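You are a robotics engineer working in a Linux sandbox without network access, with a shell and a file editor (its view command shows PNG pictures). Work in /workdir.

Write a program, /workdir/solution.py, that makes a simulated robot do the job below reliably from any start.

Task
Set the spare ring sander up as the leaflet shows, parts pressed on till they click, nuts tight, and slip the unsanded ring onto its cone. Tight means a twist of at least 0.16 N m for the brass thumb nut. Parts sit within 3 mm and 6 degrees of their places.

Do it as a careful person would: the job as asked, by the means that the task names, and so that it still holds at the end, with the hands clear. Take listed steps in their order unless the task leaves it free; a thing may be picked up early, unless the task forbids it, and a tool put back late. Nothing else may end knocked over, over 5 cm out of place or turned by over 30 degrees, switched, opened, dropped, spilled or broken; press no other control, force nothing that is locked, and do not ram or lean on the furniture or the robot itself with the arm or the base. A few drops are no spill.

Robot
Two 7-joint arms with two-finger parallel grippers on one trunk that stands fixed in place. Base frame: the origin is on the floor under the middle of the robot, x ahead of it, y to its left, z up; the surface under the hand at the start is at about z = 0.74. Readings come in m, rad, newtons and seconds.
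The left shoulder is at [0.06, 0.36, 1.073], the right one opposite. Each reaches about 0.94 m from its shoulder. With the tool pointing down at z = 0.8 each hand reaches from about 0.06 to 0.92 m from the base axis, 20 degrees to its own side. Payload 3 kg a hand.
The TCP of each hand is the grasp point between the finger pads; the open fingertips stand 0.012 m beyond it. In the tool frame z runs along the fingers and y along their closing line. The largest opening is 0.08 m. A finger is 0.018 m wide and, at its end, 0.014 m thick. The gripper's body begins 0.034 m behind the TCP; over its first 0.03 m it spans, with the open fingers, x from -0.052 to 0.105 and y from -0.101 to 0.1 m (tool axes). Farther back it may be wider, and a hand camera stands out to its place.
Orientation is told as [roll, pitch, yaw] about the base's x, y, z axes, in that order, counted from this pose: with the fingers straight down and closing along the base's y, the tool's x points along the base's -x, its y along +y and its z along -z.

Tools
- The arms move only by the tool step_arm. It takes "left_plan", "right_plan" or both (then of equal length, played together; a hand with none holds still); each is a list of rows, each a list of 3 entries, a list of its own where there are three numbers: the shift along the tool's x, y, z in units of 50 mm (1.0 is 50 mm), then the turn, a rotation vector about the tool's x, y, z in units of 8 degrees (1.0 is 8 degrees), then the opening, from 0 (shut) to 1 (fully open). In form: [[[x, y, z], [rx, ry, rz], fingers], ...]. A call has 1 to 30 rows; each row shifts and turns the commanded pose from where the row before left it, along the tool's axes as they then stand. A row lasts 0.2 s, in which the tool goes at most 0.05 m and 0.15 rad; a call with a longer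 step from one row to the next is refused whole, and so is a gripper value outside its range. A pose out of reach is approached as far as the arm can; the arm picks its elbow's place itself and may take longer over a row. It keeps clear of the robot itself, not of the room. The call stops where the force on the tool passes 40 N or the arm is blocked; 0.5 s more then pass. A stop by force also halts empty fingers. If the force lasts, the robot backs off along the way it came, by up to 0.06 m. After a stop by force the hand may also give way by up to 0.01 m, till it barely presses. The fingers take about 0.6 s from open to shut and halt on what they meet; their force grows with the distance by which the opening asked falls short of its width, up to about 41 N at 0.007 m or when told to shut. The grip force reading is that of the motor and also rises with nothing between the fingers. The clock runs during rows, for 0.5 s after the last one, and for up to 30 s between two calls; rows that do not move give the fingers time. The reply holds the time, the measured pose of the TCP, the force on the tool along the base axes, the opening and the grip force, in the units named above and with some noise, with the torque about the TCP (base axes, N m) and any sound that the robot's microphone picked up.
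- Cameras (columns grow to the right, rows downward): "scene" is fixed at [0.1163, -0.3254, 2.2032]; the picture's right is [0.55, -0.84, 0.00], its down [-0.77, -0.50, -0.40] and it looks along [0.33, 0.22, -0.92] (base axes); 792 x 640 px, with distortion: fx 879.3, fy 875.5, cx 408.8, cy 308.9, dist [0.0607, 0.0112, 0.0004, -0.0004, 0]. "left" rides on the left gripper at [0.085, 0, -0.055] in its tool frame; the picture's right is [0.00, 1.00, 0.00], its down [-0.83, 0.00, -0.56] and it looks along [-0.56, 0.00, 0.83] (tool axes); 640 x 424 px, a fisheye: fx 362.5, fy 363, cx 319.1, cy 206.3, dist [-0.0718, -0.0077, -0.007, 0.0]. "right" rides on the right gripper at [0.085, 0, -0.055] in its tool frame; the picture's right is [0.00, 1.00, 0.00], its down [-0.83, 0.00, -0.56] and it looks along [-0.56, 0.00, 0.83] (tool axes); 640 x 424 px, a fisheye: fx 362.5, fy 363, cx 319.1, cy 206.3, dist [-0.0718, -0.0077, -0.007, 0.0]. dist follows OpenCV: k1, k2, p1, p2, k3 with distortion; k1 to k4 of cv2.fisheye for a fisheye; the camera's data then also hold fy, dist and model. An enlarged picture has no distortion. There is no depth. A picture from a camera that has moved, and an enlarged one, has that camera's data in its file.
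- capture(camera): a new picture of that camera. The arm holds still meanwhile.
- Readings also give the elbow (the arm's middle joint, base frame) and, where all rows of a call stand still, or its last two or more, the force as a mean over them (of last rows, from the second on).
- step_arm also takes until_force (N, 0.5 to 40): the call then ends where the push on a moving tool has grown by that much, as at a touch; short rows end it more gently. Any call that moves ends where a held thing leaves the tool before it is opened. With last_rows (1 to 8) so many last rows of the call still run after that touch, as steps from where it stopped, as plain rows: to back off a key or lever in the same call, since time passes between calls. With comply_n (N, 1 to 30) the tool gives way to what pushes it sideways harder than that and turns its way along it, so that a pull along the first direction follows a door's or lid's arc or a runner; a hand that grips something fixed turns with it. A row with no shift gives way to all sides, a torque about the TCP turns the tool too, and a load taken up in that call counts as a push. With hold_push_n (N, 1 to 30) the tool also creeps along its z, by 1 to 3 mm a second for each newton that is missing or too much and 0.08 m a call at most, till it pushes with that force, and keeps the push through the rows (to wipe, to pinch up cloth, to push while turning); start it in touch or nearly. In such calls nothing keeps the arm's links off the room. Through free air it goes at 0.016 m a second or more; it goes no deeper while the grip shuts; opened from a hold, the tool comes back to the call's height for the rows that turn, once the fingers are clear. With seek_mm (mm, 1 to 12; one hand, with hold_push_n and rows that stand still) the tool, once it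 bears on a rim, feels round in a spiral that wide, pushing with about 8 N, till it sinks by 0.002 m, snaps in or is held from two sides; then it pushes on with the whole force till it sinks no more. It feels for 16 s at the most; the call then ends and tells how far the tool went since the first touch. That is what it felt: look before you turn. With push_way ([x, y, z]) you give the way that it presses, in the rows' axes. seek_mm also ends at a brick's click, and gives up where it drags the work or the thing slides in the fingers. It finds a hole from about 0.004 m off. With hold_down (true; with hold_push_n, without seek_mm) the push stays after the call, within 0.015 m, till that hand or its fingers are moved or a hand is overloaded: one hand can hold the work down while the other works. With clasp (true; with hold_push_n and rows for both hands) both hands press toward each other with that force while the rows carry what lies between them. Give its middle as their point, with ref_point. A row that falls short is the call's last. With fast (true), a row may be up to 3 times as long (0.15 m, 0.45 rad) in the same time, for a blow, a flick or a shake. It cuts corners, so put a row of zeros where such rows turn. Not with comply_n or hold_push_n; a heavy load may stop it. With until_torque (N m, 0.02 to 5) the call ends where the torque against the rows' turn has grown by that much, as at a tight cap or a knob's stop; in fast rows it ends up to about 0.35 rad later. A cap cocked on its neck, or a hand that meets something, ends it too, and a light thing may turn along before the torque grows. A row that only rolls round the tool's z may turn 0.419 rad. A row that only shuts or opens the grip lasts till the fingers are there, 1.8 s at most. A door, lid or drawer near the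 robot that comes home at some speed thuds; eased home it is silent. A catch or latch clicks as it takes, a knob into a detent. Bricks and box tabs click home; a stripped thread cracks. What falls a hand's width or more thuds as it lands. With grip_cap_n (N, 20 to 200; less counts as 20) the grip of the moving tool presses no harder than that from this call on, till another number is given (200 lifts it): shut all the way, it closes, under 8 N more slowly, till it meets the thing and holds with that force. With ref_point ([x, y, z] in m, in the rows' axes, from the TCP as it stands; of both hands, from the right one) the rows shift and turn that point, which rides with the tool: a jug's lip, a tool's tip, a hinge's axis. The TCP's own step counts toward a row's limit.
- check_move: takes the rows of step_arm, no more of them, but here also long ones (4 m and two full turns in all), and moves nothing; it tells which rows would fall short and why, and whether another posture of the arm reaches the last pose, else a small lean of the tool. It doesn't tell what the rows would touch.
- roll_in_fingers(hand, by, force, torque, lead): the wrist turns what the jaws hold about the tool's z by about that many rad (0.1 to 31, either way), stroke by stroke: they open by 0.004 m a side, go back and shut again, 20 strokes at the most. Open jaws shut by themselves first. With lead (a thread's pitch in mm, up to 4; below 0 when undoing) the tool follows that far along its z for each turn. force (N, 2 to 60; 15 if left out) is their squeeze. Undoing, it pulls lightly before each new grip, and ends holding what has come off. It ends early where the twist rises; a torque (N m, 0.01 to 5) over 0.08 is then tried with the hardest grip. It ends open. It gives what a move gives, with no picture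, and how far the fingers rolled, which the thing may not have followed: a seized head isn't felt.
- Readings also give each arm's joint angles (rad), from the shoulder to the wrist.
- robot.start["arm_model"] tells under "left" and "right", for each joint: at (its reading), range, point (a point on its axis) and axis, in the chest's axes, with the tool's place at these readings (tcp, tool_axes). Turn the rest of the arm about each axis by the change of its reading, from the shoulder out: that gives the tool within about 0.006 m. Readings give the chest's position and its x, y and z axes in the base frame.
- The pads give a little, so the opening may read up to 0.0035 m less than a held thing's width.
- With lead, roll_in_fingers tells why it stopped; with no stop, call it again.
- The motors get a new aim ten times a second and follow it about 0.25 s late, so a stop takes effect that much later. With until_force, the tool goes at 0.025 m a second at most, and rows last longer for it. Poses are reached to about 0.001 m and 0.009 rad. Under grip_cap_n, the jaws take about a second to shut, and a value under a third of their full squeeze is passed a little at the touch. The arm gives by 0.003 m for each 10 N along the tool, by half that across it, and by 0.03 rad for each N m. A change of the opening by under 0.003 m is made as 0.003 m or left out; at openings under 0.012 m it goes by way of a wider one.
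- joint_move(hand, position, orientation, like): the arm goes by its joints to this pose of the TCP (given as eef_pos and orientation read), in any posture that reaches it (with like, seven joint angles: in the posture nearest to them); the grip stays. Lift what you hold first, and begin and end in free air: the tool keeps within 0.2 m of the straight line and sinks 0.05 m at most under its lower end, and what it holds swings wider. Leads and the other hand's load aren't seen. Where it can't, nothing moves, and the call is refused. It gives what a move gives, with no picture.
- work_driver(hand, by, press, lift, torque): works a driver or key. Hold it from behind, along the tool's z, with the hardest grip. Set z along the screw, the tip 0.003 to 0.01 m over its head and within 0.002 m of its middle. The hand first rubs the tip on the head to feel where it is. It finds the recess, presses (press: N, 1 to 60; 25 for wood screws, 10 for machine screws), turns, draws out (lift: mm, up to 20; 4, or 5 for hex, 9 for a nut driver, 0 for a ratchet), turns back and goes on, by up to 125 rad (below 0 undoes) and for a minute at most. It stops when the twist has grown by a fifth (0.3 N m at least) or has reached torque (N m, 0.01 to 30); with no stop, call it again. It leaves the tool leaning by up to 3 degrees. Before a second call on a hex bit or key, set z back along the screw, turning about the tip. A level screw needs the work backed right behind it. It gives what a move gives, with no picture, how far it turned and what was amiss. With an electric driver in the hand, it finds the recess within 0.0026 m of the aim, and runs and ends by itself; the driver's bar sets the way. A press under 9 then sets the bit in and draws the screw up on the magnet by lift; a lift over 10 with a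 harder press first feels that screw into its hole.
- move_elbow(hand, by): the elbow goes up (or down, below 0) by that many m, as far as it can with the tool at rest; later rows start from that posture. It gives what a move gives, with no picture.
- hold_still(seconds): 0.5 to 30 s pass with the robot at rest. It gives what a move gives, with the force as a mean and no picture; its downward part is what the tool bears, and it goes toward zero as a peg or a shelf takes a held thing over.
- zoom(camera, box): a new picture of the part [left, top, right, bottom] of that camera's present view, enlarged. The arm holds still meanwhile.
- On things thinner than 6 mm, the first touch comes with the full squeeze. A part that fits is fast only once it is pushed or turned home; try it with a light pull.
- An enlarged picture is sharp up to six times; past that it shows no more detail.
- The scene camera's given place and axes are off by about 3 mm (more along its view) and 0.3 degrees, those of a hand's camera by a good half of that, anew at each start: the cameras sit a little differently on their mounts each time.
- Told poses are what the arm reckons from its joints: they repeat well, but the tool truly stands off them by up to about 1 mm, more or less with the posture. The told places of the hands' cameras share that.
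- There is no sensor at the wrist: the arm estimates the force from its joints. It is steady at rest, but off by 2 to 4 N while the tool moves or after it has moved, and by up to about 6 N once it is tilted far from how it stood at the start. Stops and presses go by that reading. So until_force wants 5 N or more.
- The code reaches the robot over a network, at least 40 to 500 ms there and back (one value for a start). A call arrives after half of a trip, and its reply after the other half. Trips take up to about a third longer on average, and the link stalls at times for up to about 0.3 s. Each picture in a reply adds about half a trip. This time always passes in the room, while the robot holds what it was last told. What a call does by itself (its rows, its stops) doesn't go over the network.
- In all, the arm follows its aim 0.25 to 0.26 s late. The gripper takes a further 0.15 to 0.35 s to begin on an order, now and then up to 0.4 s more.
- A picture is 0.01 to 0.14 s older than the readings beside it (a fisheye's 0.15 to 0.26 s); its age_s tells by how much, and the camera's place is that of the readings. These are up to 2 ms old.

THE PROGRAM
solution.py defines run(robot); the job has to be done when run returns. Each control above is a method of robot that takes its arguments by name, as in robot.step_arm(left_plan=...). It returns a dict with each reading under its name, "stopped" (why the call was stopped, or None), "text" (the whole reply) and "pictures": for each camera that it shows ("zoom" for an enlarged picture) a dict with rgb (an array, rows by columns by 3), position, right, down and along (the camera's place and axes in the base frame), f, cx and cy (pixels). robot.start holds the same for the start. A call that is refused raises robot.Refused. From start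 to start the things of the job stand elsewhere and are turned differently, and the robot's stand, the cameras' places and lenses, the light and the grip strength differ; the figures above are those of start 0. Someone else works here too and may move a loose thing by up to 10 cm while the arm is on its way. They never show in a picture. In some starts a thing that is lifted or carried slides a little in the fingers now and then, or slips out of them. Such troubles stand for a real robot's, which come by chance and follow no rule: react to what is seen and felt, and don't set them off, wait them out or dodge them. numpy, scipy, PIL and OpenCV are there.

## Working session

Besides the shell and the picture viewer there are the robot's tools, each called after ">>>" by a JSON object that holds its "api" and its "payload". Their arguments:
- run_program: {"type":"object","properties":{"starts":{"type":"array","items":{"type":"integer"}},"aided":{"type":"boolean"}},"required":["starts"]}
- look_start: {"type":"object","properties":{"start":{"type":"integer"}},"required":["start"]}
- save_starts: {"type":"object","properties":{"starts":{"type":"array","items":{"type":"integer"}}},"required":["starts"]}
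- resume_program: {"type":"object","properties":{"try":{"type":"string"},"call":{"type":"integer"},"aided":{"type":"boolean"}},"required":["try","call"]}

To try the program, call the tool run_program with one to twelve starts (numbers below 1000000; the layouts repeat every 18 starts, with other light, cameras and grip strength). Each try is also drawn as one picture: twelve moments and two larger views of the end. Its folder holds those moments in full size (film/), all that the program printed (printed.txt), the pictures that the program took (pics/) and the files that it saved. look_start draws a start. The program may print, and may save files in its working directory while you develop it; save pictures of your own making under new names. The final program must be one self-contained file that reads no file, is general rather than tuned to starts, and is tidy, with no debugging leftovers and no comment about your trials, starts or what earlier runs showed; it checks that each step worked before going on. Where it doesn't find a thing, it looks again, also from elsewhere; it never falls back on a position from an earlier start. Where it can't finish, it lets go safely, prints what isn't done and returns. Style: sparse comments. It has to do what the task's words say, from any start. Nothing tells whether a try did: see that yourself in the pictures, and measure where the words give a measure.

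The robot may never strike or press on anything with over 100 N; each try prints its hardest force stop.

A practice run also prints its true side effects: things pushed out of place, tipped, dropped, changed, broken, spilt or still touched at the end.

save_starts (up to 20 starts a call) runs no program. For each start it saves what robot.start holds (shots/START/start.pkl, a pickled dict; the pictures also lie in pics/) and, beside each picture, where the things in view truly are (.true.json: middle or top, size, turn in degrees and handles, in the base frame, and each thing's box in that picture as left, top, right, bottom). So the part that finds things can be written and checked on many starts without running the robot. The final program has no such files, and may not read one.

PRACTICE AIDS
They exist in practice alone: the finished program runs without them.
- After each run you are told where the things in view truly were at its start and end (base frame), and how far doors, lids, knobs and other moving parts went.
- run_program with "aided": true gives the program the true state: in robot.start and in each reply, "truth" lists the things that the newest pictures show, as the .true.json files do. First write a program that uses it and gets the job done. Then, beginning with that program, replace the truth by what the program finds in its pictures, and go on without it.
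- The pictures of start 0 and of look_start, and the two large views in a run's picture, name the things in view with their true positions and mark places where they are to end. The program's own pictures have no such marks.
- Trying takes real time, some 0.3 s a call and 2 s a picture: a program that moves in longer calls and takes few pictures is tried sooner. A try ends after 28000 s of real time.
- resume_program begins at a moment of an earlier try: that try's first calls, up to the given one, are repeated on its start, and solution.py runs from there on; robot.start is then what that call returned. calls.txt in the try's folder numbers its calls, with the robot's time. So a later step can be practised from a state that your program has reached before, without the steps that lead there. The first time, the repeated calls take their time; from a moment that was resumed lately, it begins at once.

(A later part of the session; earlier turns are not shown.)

>>> {"api": "run_program", "payload": {"starts": [0,1,3,4,5,6,7,12,13,16,2,17], "aided": true}}

```text
start 0: the program ran to its end; ended at 2038 s after 682 calls; force stops 0; side effects: none; picture: runs/013_start0/film.png
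truly, at the start (base frame, m): blue dust pan middle [0.694, -0.442, 0.758], turned -9.0 degrees; unsanded ring middle [0.562, -0.33, 0.759], turned 90.0 degrees; steel flange middle [0.562, 0.17, 0.765], turned -90.0 degrees; emery drum middle [0.562, 0.355, 0.774], turned -90.0 degrees; hard felt wheel middle [0.562, 0.23, 0.772], turned -90.0 degrees; steel flange middle [0.562, 0.295, 0.765], turned -90.0 degrees; capacitor cover middle [0.794, 0.223, 0.761], turned 61.0 degrees; steel taper middle [0.562, -0.027, 0.76], turned -118.0 degrees; sandpaper cone middle [0.562, -0.18, 0.761], turned 90.0 degrees; brass clamp ring middle [0.562, -0.275, 0.762], turned -180.0 degrees; black locking collar middle [0.562, 0.105, 0.761], turned 0.0 degrees; black capacitor middle [0.82, 0.389, 0.753], turned -22.0 degrees; brass thumb nut middle [0.723, 0.422, 0.748], turned 116.0 degrees; brass thumb nut middle [0.367, 0.169, 0.748], turned 14.0 degrees
truly, at the end (base frame, m): blue dust pan middle [0.737, -0.146, 0.758], turned 90.0 degrees; unsanded ring middle [0.737, -0.126, 0.828], turned 174.0 degrees; steel flange middle [0.737, 0.21, 0.828], turned 0.0 degrees; emery drum middle [0.737, 0.181, 0.828], turned -180.0 degrees; hard felt wheel middle [0.737, 0.198, 0.828], turned 0.0 degrees; steel flange middle [0.737, 0.166, 0.827], turned 180.0 degrees; capacitor cover middle [0.737, 0.049, 0.925], turned 91.0 degrees; steel taper middle [0.737, -0.116, 0.828], turned 0.0 degrees; sandpaper cone middle [0.737, -0.139, 0.828], turned 180.0 degrees; brass clamp ring middle [0.737, -0.106, 0.828], turned 180.0 degrees; black locking collar middle [0.737, 0.224, 0.828], turned 0.0 degrees; brass thumb nut middle [0.737, 0.087, 0.953], turned -172.0 degrees;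 brass thumb nut middle [0.737, 0.013, 0.955], turned -126.0 degrees; large plain band middle [0.552, 0.624, 0.745], turned -50.0 degrees
steel taper: it does not go on
Not done: locking collar, steel taper

start 1: the program ran to its end; ended at 152 s after 69 calls; force stops 0; side effects: none; picture: runs/013_start1/film.png
truly, at the start (base frame, m): blue dust pan middle [0.734, -0.635, 0.758], turned 124.0 degrees; unsanded ring middle [0.562, -0.63, 0.759], turned 90.0 degrees; steel flange middle [0.562, -0.13, 0.765], turned -90.0 degrees; emery drum middle [0.562, 0.055, 0.774], turned -90.0 degrees; hard felt wheel middle [0.562, -0.07, 0.772], turned -90.0 degrees; steel flange middle [0.562, -0.005, 0.765], turned -90.0 degrees; capacitor cover middle [0.83, -0.084, 0.761], turned 24.0 degrees; steel taper middle [0.562, -0.327, 0.76], turned -118.0 degrees; sandpaper cone middle [0.562, -0.48, 0.761], turned 90.0 degrees; brass clamp ring middle [0.562, -0.575, 0.762], turned -180.0 degrees; black locking collar middle [0.562, -0.195, 0.761], turned 0.0 degrees; black capacitor middle [0.867, 0.204, 0.753], turned 113.0 degrees; brass thumb nut middle [0.847, 0.033, 0.748], turned 73.0 degrees; brass thumb nut middle [0.414, -0.279, 0.748], turned 17.0 degrees
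truly, at the end (base frame, m): blue dust pan middle [0.734, -0.635, 0.758], turned 124.0 degrees; unsanded ring middle [0.562, -0.63, 0.759], turned 90.0 degrees; steel flange middle [0.562, -0.13, 0.765], turned -90.0 degrees; emery drum middle [0.562, 0.055, 0.774], turned -90.0 degrees; hard felt wheel middle [0.562, -0.07, 0.772], turned -90.0 degrees; steel flange middle [0.562, -0.005, 0.765], turned -90.0 degrees; capacitor cover middle [0.83, -0.084, 0.761], turned 24.0 degrees; steel taper middle [0.562, -0.327, 0.76], turned -118.0 degrees; sandpaper cone middle [0.562, -0.48, 0.761], turned 90.0 degrees; brass clamp ring middle [0.562, -0.575, 0.762], turned -180.0 degrees; black locking collar middle [0.562, -0.195, 0.761], turned 0.0 degrees; black capacitor middle [0.867, 0.204, 0.753], turned 113.0 degrees; brass thumb nut middle [0.847, 0.033, 0.748], turned 73.0 degrees; brass thumb nut middle [0.414, -0.279, 0.748], turned 17.0 degrees; largest beaded band middle [0.554, 0.466, 0.747], turned -111.0 degrees
Stopped: it was not found
Not done: capacitor, capacitor cover, thumb nut, thumb nut, flange, emery drum, felt wheel, flange, locking collar, dust pan, steel taper, sandpaper cone, clamp ring, unsanded ring

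start 3: the program ran to its end; ended at 1563 s after 604 calls; force stops 0; side effects: none; picture: runs/013_start3/film.png
truly, at the start (base frame, m): blue dust pan middle [0.746, -0.48, 0.758], turned -98.0 degrees; unsanded ring middle [0.612, -0.43, 0.759], turned 90.0 degrees; steel flange middle [0.612, 0.07, 0.765], turned -90.0 degrees; emery drum middle [0.612, 0.255, 0.774], turned -90.0 degrees; hard felt wheel middle [0.612, 0.13, 0.772], turned -90.0 degrees; steel flange middle [0.612, 0.195, 0.765], turned -90.0 degrees; capacitor cover middle [0.638, 0.371, 0.761], turned 38.0 degrees; steel taper middle [0.612, -0.127, 0.76], turned -118.0 degrees; sandpaper cone middle [0.612, -0.28, 0.761], turned 90.0 degrees; brass clamp ring middle [0.612, -0.375, 0.762], turned -180.0 degrees; black locking collar middle [0.612, 0.005, 0.761], turned 0.0 degrees; black capacitor middle [0.695, 0.138, 0.753], turned -176.0 degrees; brass thumb nut middle [0.917, 0.166, 0.748], turned 8.0 degrees; brass thumb nut middle [0.485, 0.186, 0.748], turned 68.0 degrees
truly, at the end (base frame, m): blue dust pan middle [0.788, -0.245, 0.758], turned -90.0 degrees; unsanded ring middle [0.808, -0.253, 0.757], turned 135.0 degrees; emery drum middle [0.787, 0.081, 0.828], turned 0.0 degrees; hard felt wheel middle [0.787, 0.098, 0.828], turned 0.0 degrees; capacitor cover middle [0.788, -0.051, 0.923], turned 90.0 degrees; steel taper middle [0.443, -0.092, 0.748], turned 128.0 degrees; sandpaper cone middle [0.774, -0.239, 0.754], turned 11.0 degrees; brass clamp ring middle [0.808, -0.253, 0.748], turned -132.0 degrees; black locking collar middle [0.787, 0.124, 0.828], turned 180.0 degrees; brass thumb nut middle [0.787, -0.013, 0.952], turned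 58.0 degrees; brass thumb nut middle [0.787, -0.087, 0.952], turned 54.0 degrees
capacitor: it does not go on
capacitor cover: the left arm was stopped: stopped in row 4 (left hand): the held thing left the tool; the commanded pose is now the measured one
capacitor cover: it slipped out of the fingers
steel taper: it does not go on
steel taper: it does not go on
sandpaper cone: it is not on its seat
sandpaper cone: it is not on its seat
clamp ring: it is not on its seat
unsanded ring: it is not on its seat
Not done: steel taper, sandpaper cone, clamp ring, unsanded ring

start 4: the program ran to its end; ended at 1571 s after 552 calls; force stops 0; side effects: none; picture: runs/013_start4/film.png
truly, at the start (base frame, m): blue dust pan middle [0.757, -0.39, 0.758], turned -5.0 degrees; unsanded ring middle [0.612, -0.43, 0.759], turned 90.0 degrees; steel flange middle [0.612, 0.07, 0.765], turned -90.0 degrees; emery drum middle [0.612, 0.255, 0.774], turned -90.0 degrees; hard felt wheel middle [0.612, 0.13, 0.772], turned -90.0 degrees; steel flange middle [0.612, 0.195, 0.765], turned -90.0 degrees; capacitor cover middle [0.811, 0.309, 0.761], turned -33.0 degrees; steel taper middle [0.612, -0.127, 0.76], turned -118.0 degrees; sandpaper cone middle [0.612, -0.28, 0.761], turned 90.0 degrees; brass clamp ring middle [0.612, -0.375, 0.762], turned -180.0 degrees; black locking collar middle [0.612, 0.005, 0.761], turned 0.0 degrees; black capacitor middle [0.6, 0.387, 0.753], turned 138.0 degrees; brass thumb nut middle [0.907, 0.151, 0.748], turned 106.0 degrees; brass thumb nut middle [0.767, 0.174, 0.748], turned 157.0 degrees; leaflet middle [0.971, -0.413, 0.873], turned -90.0 degrees
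truly, at the end (base frame, m): blue dust pan middle [0.789, -0.245, 0.758], turned 90.0 degrees; steel flange middle [0.787, 0.11, 0.828], turned 0.0 degrees; emery drum middle [0.787, 0.081, 0.828], turned -180.0 degrees; hard felt wheel middle [0.787, 0.098, 0.828], turned 0.0 degrees; capacitor cover middle [0.788, -0.049, 0.923], turned 90.0 degrees; steel taper middle [0.45, -0.086, 0.748], turned -33.0 degrees; black locking collar middle [0.787, 0.124, 0.828], turned 0.0 degrees; brass thumb nut middle [0.787, -0.087, 0.952], turned 97.0 degrees; brass thumb nut middle [0.787, -0.013, 0.952], turned -93.0 degrees
capacitor cover: it is not seen in the fingers
steel taper: it does not go on
steel taper: no free way for the hand
sandpaper cone: it is not on its seat
clamp ring: it is not on its seat
unsanded ring: it is not on its seat
unsanded ring: no free way for the hand
Not done: steel taper, sandpaper cone, clamp ring, unsanded ring

start 5: the program ran to its end; ended at 1385 s after 495 calls; force stops 0; side effects: none; picture: runs/013_start5/film.png
truly, at the start (base frame, m): blue dust pan middle [0.626, -0.516, 0.758], turned -54.0 degrees; unsanded ring middle [0.562, -0.38, 0.759], turned 90.0 degrees; steel flange middle [0.562, 0.12, 0.765], turned -90.0 degrees; emery drum middle [0.562, 0.305, 0.774], turned -90.0 degrees; hard felt wheel middle [0.562, 0.18, 0.772], turned -90.0 degrees; steel flange middle [0.562, 0.245, 0.765], turned -90.0 degrees; capacitor cover middle [0.79, 0.275, 0.761], turned 60.0 degrees; steel taper middle [0.562, -0.077, 0.76], turned -118.0 degrees; sandpaper cone middle [0.562, -0.23, 0.761], turned 90.0 degrees; brass clamp ring middle [0.562, -0.325, 0.762], turned -180.0 degrees; black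 locking collar middle [0.562, 0.055, 0.761], turned 0.0 degrees; black capacitor middle [0.773, 0.436, 0.753], turned -154.0 degrees; brass thumb nut middle [0.634, 0.275, 0.748], turned 13.0 degrees; brass thumb nut middle [0.693, 0.329, 0.748], turned 163.0 degrees
truly, at the end (base frame, m): blue dust pan middle [0.737, -0.196, 0.762], turned -91.0 degrees; unsanded ring middle [0.7, -0.462, 0.751], turned -150.0 degrees; steel flange middle [0.737, 0.16, 0.828], turned 0.0 degrees; emery drum middle [0.737, 0.131, 0.828], turned 0.0 degrees; hard felt wheel middle [0.737, 0.148, 0.828], turned -180.0 degrees; steel flange middle [0.737, 0.116, 0.827], turned -180.0 degrees; capacitor cover middle [0.741, 0.194, 0.761], turned 60.0 degrees; steel taper middle [0.724, -0.196, 0.765], turned -1.0 degrees; sandpaper cone middle [0.702, -0.369, 0.749], turned 31.0 degrees; brass clamp ring middle [0.779, -0.248, 0.766], turned 101.0 degrees; black locking collar middle [0.737, 0.174, 0.828], turned 0.0 degrees; black capacitor middle [0.737, 0.0, 0.918], turned 91.0 degrees; brass thumb nut middle [0.737, -0.037, 0.952], turned -138.0 degrees; brass thumb nut middle [0.737, 0.037, 0.952], turned 13.0 degrees; large plain band middle [0.552, 0.574, 0.745], turned -50.0 degrees
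locking collar: it is not seen in the fingers
steel taper: it is not on its seat
sandpaper cone: it is not seen in the fingers
sandpaper cone: it is not seen in the fingers
clamp ring: it is not on its seat
unsanded ring: it is not seen in the fingers
unsanded ring: it is not seen in the fingers
Not done: capacitor cover, steel taper, sandpaper cone, clamp ring, unsanded ring

start 6: the program ran to its end; ended at 1805 s after 571 calls; force stops 0; side effects: none; picture: runs/013_start6/film.png
truly, at the start (base frame, m): blue dust pan middle [0.764, -0.341, 0.758], turned -103.0 degrees; unsanded ring middle [0.612, -0.33, 0.759], turned 90.0 degrees; steel flange middle [0.612, 0.17, 0.765], turned -90.0 degrees; emery drum middle [0.612, 0.355, 0.774], turned -90.0 degrees; hard felt wheel middle [0.612, 0.23, 0.772], turned -90.0 degrees; steel flange middle [0.612, 0.295, 0.765], turned -90.0 degrees; capacitor cover middle [0.787, 0.269, 0.761], turned -16.0 degrees; steel taper middle [0.612, -0.027, 0.76], turned -118.0 degrees; sandpaper cone middle [0.612, -0.18, 0.761], turned 90.0 degrees; brass clamp ring middle [0.612, -0.275, 0.762], turned -180.0 degrees; black locking collar middle [0.612, 0.105, 0.761], turned 0.0 degrees; black capacitor middle [0.682, 0.21, 0.753], turned -3.0 degrees; brass thumb nut middle [0.498, 0.316, 0.748], turned -90.0 degrees; brass thumb nut middle [0.628, 0.446, 0.748], turned 107.0 degrees
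truly, at the end (base frame, m): blue dust pan middle [0.788, -0.145, 0.758], turned -90.0 degrees; unsanded ring middle [0.787, -0.126, 0.828], turned -35.0 degrees; steel flange middle [0.787, 0.21, 0.828], turned 0.0 degrees; emery drum middle [0.787, 0.181, 0.828], turned 0.0 degrees; hard felt wheel middle [0.787, 0.198, 0.827], turned 0.0 degrees; steel flange middle [0.787, 0.166, 0.827], turned -180.0 degrees; capacitor cover middle [0.787, 0.05, 0.923], turned -90.0 degrees; steel taper middle [0.787, -0.116, 0.828], turned 180.0 degrees; sandpaper cone middle [0.787, -0.139, 0.828], turned 176.0 degrees; brass clamp ring middle [0.787, -0.106, 0.828], turned 0.0 degrees; black locking collar middle [0.787, 0.224, 0.828], turned 0.0 degrees; black capacitor middle [0.787, 0.05, 0.918], turned 90.0 degrees; brass thumb nut middle [0.787, 0.013, 0.952], turned 110.0 degrees; brass thumb nut middle [0.787, 0.087, 0.952], turned -69.0 degrees
capacitor cover: no free way for the hand
steel taper: it does not go on
Not done: locking collar

start 7: the program ran to its end; ended at 2071 s after 623 calls; force stops 0; side effects: none; picture: runs/013_start7/film.png
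truly, at the start (base frame, m): blue dust pan middle [0.651, -0.475, 0.758], turned -164.0 degrees; unsanded ring middle [0.562, -0.33, 0.759], turned 90.0 degrees; steel flange middle [0.562, 0.17, 0.765], turned -90.0 degrees; emery drum middle [0.562, 0.355, 0.774], turned -90.0 degrees; hard felt wheel middle [0.562, 0.23, 0.772], turned -90.0 degrees; steel flange middle [0.562, 0.295, 0.765], turned -90.0 degrees; capacitor cover middle [0.735, 0.466, 0.761], turned -140.0 degrees; steel taper middle [0.562, -0.027, 0.76], turned -118.0 degrees; sandpaper cone middle [0.562, -0.18, 0.761], turned 90.0 degrees; brass clamp ring middle [0.562, -0.275, 0.762], turned -180.0 degrees; black locking collar middle [0.562, 0.105, 0.761], turned 0.0 degrees; black capacitor middle [0.823, 0.303, 0.753], turned -154.0 degrees; brass thumb nut middle [0.738, 0.311, 0.748], turned -46.0 degrees; brass thumb nut middle [0.673, 0.182, 0.748], turned -178.0 degrees
truly, at the end (base frame, m): blue dust pan middle [0.738, -0.144, 0.758], turned -90.0 degrees; unsanded ring middle [0.774, -0.194, 0.75], turned 105.0 degrees; steel flange middle [0.737, 0.21, 0.828], turned 0.0 degrees; emery drum middle [0.737, 0.181, 0.828], turned 0.0 degrees; hard felt wheel middle [0.737, 0.198, 0.828], turned 180.0 degrees; steel flange middle [0.737, 0.166, 0.827], turned 180.0 degrees; capacitor cover middle [0.737, 0.051, 0.923], turned -90.0 degrees; steel taper middle [0.739, -0.136, 0.768], turned -3.0 degrees; sandpaper cone middle [0.711, -0.157, 0.753], turned 7.0 degrees; brass clamp ring middle [0.726, -0.143, 0.77], turned 83.0 degrees; black locking collar middle [0.737, 0.224, 0.828], turned 180.0 degrees; brass thumb nut middle [0.737, 0.087, 0.952], turned 122.0 degrees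; brass thumb nut middle [0.737, 0.013, 0.952], turned 113.0 degrees; large plain band middle [0.552, 0.624, 0.745], turned -50.0 degrees
capacitor: it does not go on
capacitor cover: it is not where it was
steel taper: it slipped out of the fingers
sandpaper cone: it is not on its seat
clamp ring: it is not on its seat
unsanded ring: it is not on its seat
Not done: locking collar, steel taper, sandpaper cone, clamp ring, unsanded ring

start 12: the program ran to its end; ended at 1642 s after 582 calls; force stops 0; side effects: sd taper is still touched; picture: runs/013_start12/film.png
truly, at the start (base frame, m): blue dust pan middle [0.75, -0.517, 0.758], turned 129.0 degrees; unsanded ring middle [0.612, -0.38, 0.759], turned 90.0 degrees; steel flange middle [0.612, 0.12, 0.765], turned -90.0 degrees; emery drum middle [0.612, 0.305, 0.774], turned -90.0 degrees; hard felt wheel middle [0.612, 0.18, 0.772], turned -90.0 degrees; steel flange middle [0.612, 0.245, 0.765], turned -90.0 degrees; capacitor cover middle [0.73, 0.256, 0.761], turned -89.0 degrees; steel taper middle [0.612, -0.077, 0.76], turned -118.0 degrees; sandpaper cone middle [0.612, -0.23, 0.761], turned 90.0 degrees; brass clamp ring middle [0.612, -0.325, 0.762], turned -180.0 degrees; black locking collar middle [0.612, 0.055, 0.761], turned 0.0 degrees; black capacitor middle [0.7, 0.349, 0.753], turned -14.0 degrees; brass thumb nut middle [0.805, 0.193, 0.748], turned 32.0 degrees; brass thumb nut middle [0.525, 0.346, 0.748], turned -123.0 degrees
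truly, at the end (base frame, m): blue dust pan middle [0.787, -0.195, 0.758], turned 90.0 degrees; unsanded ring middle [0.612, -0.38, 0.759], turned 90.0 degrees; emery drum middle [0.787, 0.131, 0.828], turned -179.0 degrees; hard felt wheel middle [0.787, 0.148, 0.828], turned -176.0 degrees; steel flange middle [0.787, 0.116, 0.828], turned -179.0 degrees; capacitor cover middle [0.787, 0.0, 0.923], turned -90.0 degrees; steel taper middle [0.787, -0.196, 0.812], turned 70.0 degrees; sandpaper cone middle [0.612, -0.23, 0.761], turned 90.0 degrees; brass clamp ring middle [0.612, -0.325, 0.762], turned -180.0 degrees; black locking collar middle [0.787, 0.174, 0.828], turned 0.0 degrees; black capacitor middle [0.447, -0.012, 0.756], turned 4.0 degrees; brass thumb nut middle [0.787, 0.037, 0.952], turned 117.0 degrees; brass thumb nut middle [0.787, -0.037, 0.952], turned -5.0 degrees; leaflet middle [0.987, -0.363, 0.873], turned -92.0 degrees
capacitor: it does not go on
capacitor: it does not go on
steel taper: it does not go on
steel taper: it does not go on
sandpaper cone: there is no place to lay it down
sandpaper cone: there is no place to lay it down
clamp ring: there is no place to lay it down
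clamp ring: there is no place to lay it down
unsanded ring: there is no place to lay it down
unsanded ring: there is no place to lay it down
Could not clear the hands: there is no place to lay it down
Not done: capacitor, locking collar, steel taper, sandpaper cone, clamp ring, unsanded ring

start 13: the program ran to its end; ended at 1499 s after 523 calls; force stops 0; side effects: none; picture: runs/013_start13/film.png
truly, at the start (base frame, m): blue dust pan middle [0.727, -0.54, 0.758], turned -100.0 degrees; unsanded ring middle [0.562, -0.43, 0.759], turned 90.0 degrees; steel flange middle [0.562, 0.07, 0.765], turned -90.0 degrees; emery drum middle [0.562, 0.255, 0.774], turned -90.0 degrees; hard felt wheel middle [0.562, 0.13, 0.772], turned -90.0 degrees; steel flange middle [0.562, 0.195, 0.765], turned -90.0 degrees; capacitor cover middle [0.848, 0.163, 0.761], turned 14.0 degrees; steel taper middle [0.562, -0.127, 0.76], turned -118.0 degrees; sandpaper cone middle [0.562, -0.28, 0.761], turned 90.0 degrees; brass clamp ring middle [0.562, -0.375, 0.762], turned -180.0 degrees; black locking collar middle [0.562, 0.005, 0.761], turned 0.0 degrees; black capacitor middle [0.822, 0.244, 0.753], turned 38.0 degrees; brass thumb nut middle [0.841, 0.328, 0.748], turned 74.0 degrees; brass thumb nut middle [0.707, 0.076, 0.748], turned -70.0 degrees
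truly, at the end (base frame, m): blue dust pan middle [0.737, -0.245, 0.758], turned -90.0 degrees; unsanded ring middle [0.73, -0.254, 0.75], turned 95.0 degrees; steel flange middle [0.737, 0.11, 0.828], turned 0.0 degrees; emery drum middle [0.737, 0.081, 0.828], turned 0.0 degrees; hard felt wheel middle [0.737, 0.098, 0.828], turned -180.0 degrees; steel flange middle [0.737, 0.066, 0.828], turned -180.0 degrees; capacitor cover middle [0.737, -0.049, 0.923], turned -90.0 degrees; steel taper middle [0.697, -0.506, 0.748], turned 66.0 degrees; sandpaper cone middle [0.763, -0.24, 0.753], turned 176.0 degrees; brass clamp ring middle [0.718, -0.284, 0.748], turned 70.0 degrees; black locking collar middle [0.737, 0.124, 0.828], turned 0.0 degrees; black capacitor middle [0.737, -0.05, 0.918], turned -90.0 degrees; brass thumb nut middle [0.737, -0.087, 0.952], turned 14.0 degrees; brass thumb nut middle [0.737, -0.013, 0.952], turned 70.0 degrees; large plain band middle [0.552, 0.524, 0.745], turned -50.0 degrees; medium plain band middle [0.554, 0.593, 0.745], turned -46.0 degrees
capacitor: it is not where it was
steel taper: it does not go on
steel taper: it does not go on
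sandpaper cone: it is not on its seat
clamp ring: it is not on its seat
unsanded ring: no free way for the hand
unsanded ring: no free way for the hand
Not done: steel taper, sandpaper cone, clamp ring, unsanded ring

start 16: the program ran to its end; ended at 1989 s after 539 calls; force stops 0; side effects: none; picture: runs/013_start16/film.png
truly, at the start (base frame, m): blue dust pan middle [0.711, -0.455, 0.758], turned 137.0 degrees; unsanded ring middle [0.562, -0.43, 0.759], turned 90.0 degrees; steel flange middle [0.562, 0.07, 0.765], turned -90.0 degrees; emery drum middle [0.562, 0.255, 0.774], turned -90.0 degrees; hard felt wheel middle [0.562, 0.13, 0.772], turned -90.0 degrees; steel flange middle [0.562, 0.195, 0.765], turned -90.0 degrees; capacitor cover middle [0.867, 0.352, 0.761], turned 45.0 degrees; steel taper middle [0.562, -0.127, 0.76], turned -118.0 degrees; sandpaper cone middle [0.562, -0.28, 0.761], turned 90.0 degrees; brass clamp ring middle [0.562, -0.375, 0.762], turned -180.0 degrees; black locking collar middle [0.562, 0.005, 0.761], turned 0.0 degrees; black capacitor middle [0.499, 0.364, 0.753], turned 119.0 degrees; brass thumb nut middle [0.635, 0.055, 0.748], turned 124.0 degrees; brass thumb nut middle [0.613, 0.406, 0.748], turned 163.0 degrees
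truly, at the end (base frame, m): blue dust pan middle [0.737, -0.246, 0.758], turned 90.0 degrees; unsanded ring middle [0.727, -0.278, 0.762], turned 36.0 degrees; steel flange middle [0.737, 0.11, 0.828], turned 180.0 degrees; emery drum middle [0.737, 0.081, 0.828], turned 0.0 degrees; hard felt wheel middle [0.737, 0.098, 0.828], turned 0.0 degrees; steel flange middle [0.737, 0.066, 0.828], turned -180.0 degrees; capacitor cover middle [0.737, -0.05, 0.923], turned -90.0 degrees; steel taper middle [0.7, -0.507, 0.748], turned -48.0 degrees; sandpaper cone middle [0.741, -0.24, 0.753], turned 99.0 degrees; brass clamp ring middle [0.729, -0.276, 0.754], turned 48.0 degrees; black locking collar middle [0.737, 0.124, 0.828], turned 0.0 degrees; black capacitor middle [0.31, 0.409, 0.756], turned -115.0 degrees; brass thumb nut middle [0.737, -0.087, 0.952], turned 58.0 degrees; brass thumb nut middle [0.737, -0.013, 0.952], turned 86.0 degrees; large plain band middle [0.552, 0.524, 0.745], turned -50.0 degrees; medium plain band middle [0.554, 0.593, 0.745], turned -46.0 degrees
capacitor: it slipped out of the fingers
capacitor: it is not where it was
capacitor cover: it slipped out of the fingers
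dust pan: it is not where it was
steel taper: it does not go on
steel taper: it does not go on
sandpaper cone: it is not on its seat
clamp ring: it is not on its seat
unsanded ring: no free way for the hand
unsanded ring: no free way for the hand
Not done: capacitor, steel taper, sandpaper cone, clamp ring, unsanded ring

start 2: the program ran to its end; ended at 1842 s after 654 calls; force stops 1, the hardest at 40 N; side effects: none; picture: runs/013_start2/film.png
truly, at the start (base frame, m): blue dust pan middle [0.77, -0.367, 0.758], turned 77.0 degrees; unsanded ring middle [0.612, -0.28, 0.759], turned 90.0 degrees; steel flange middle [0.612, 0.22, 0.765], turned -90.0 degrees; emery drum middle [0.612, 0.405, 0.774], turned -90.0 degrees; hard felt wheel middle [0.612, 0.28, 0.772], turned -90.0 degrees; steel flange middle [0.612, 0.345, 0.765], turned -90.0 degrees; capacitor cover middle [0.457, 0.301, 0.761], turned 73.0 degrees; steel taper middle [0.612, 0.023, 0.76], turned -118.0 degrees; sandpaper cone middle [0.612, -0.13, 0.761], turned 90.0 degrees; brass clamp ring middle [0.612, -0.225, 0.762], turned -180.0 degrees; black locking collar middle [0.612, 0.155, 0.761], turned 0.0 degrees; brass thumb nut middle [0.722, 0.213, 0.748], turned -177.0 degrees; brass thumb nut middle [0.648, 0.494, 0.748], turned 1.0 degrees
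truly, at the end (base frame, m): blue dust pan middle [0.788, -0.094, 0.758], turned 90.0 degrees; unsanded ring middle [0.612, -0.28, 0.759], turned 90.0 degrees; steel flange middle [0.787, 0.26, 0.828], turned -180.0 degrees; emery drum middle [0.787, 0.231, 0.828], turned 0.0 degrees; hard felt wheel middle [0.787, 0.248, 0.828], turned -180.0 degrees; steel flange middle [0.787, 0.216, 0.828], turned -180.0 degrees; capacitor cover middle [0.457, 0.301, 0.761], turned 73.0 degrees; steel taper middle [0.787, -0.066, 0.828], turned 0.0 degrees; sandpaper cone middle [0.787, -0.089, 0.828], turned 179.0 degrees; brass clamp ring middle [0.787, -0.056, 0.828], turned 1.0 degrees; black locking collar middle [0.787, 0.274, 0.828], turned 0.0 degrees; black capacitor middle [0.879, 0.148, 0.753], turned -4.0 degrees; brass thumb nut middle [0.722, 0.213, 0.748], turned -177.0 degrees; brass thumb nut middle [0.787, 0.063, 0.952], turned -164.0 degrees
steel taper: it does not go on
Not done: capacitor, capacitor cover, thumb nut, locking collar, steel taper, unsanded ring

start 17: the program ran to its end; ended at 54 s after 33 calls; force stops 0; side effects: none; picture: runs/013_start17/film.png
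truly, at the start (base frame, m): blue dust pan middle [0.696, -0.405, 0.758], turned -92.0 degrees; unsanded ring middle [0.562, -0.43, 0.759], turned 90.0 degrees; steel flange middle [0.562, 0.07, 0.765], turned -90.0 degrees; emery drum middle [0.562, 0.255, 0.774], turned -90.0 degrees; hard felt wheel middle [0.562, 0.13, 0.772], turned -90.0 degrees; steel flange middle [0.562, 0.195, 0.765], turned -90.0 degrees; capacitor cover middle [0.717, 0.289, 0.761], turned -156.0 degrees; steel taper middle [0.562, -0.127, 0.76], turned -118.0 degrees; sandpaper cone middle [0.562, -0.28, 0.761], turned 90.0 degrees; brass clamp ring middle [0.562, -0.375, 0.762], turned -180.0 degrees; black locking collar middle [0.562, 0.005, 0.761], turned 0.0 degrees; black capacitor middle [0.432, 0.169, 0.753], turned -113.0 degrees; brass thumb nut middle [0.487, 0.107, 0.748], turned 178.0 degrees
truly, at the end (base frame, m): blue dust pan middle [0.696, -0.405, 0.758], turned -92.0 degrees; unsanded ring middle [0.562, -0.43, 0.759], turned 90.0 degrees; steel flange middle [0.562, 0.07, 0.765], turned -90.0 degrees; emery drum middle [0.562, 0.255, 0.774], turned -90.0 degrees; hard felt wheel middle [0.562, 0.13, 0.772], turned -90.0 degrees; steel flange middle [0.562, 0.195, 0.765], turned -90.0 degrees; capacitor cover middle [0.717, 0.289, 0.761], turned -156.0 degrees; steel taper middle [0.562, -0.127, 0.76], turned -118.0 degrees; sandpaper cone middle [0.562, -0.28, 0.761], turned 90.0 degrees; brass clamp ring middle [0.562, -0.375, 0.762], turned -180.0 degrees; black locking collar middle [0.562, 0.005, 0.761], turned 0.0 degrees; black capacitor middle [0.432, 0.169, 0.753], turned -113.0 degrees; brass thumb nut middle [0.487, 0.107, 0.748], turned 178.0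 degrees; brass thumb nut middle [0.804, 0.103, 0.748], turned 124.0 degrees; large plain band middle [0.552, 0.524, 0.745], turned -50.0 degrees; medium plain band middle [0.554, 0.593, 0.745], turned -46.0 degrees
Stopped: no free way for the hand
Not done: capacitor, capacitor cover, thumb nut, thumb nut, flange, emery drum, felt wheel, flange, locking collar, dust pan, steel taper, sandpaper cone, clamp ring, unsanded ring
```

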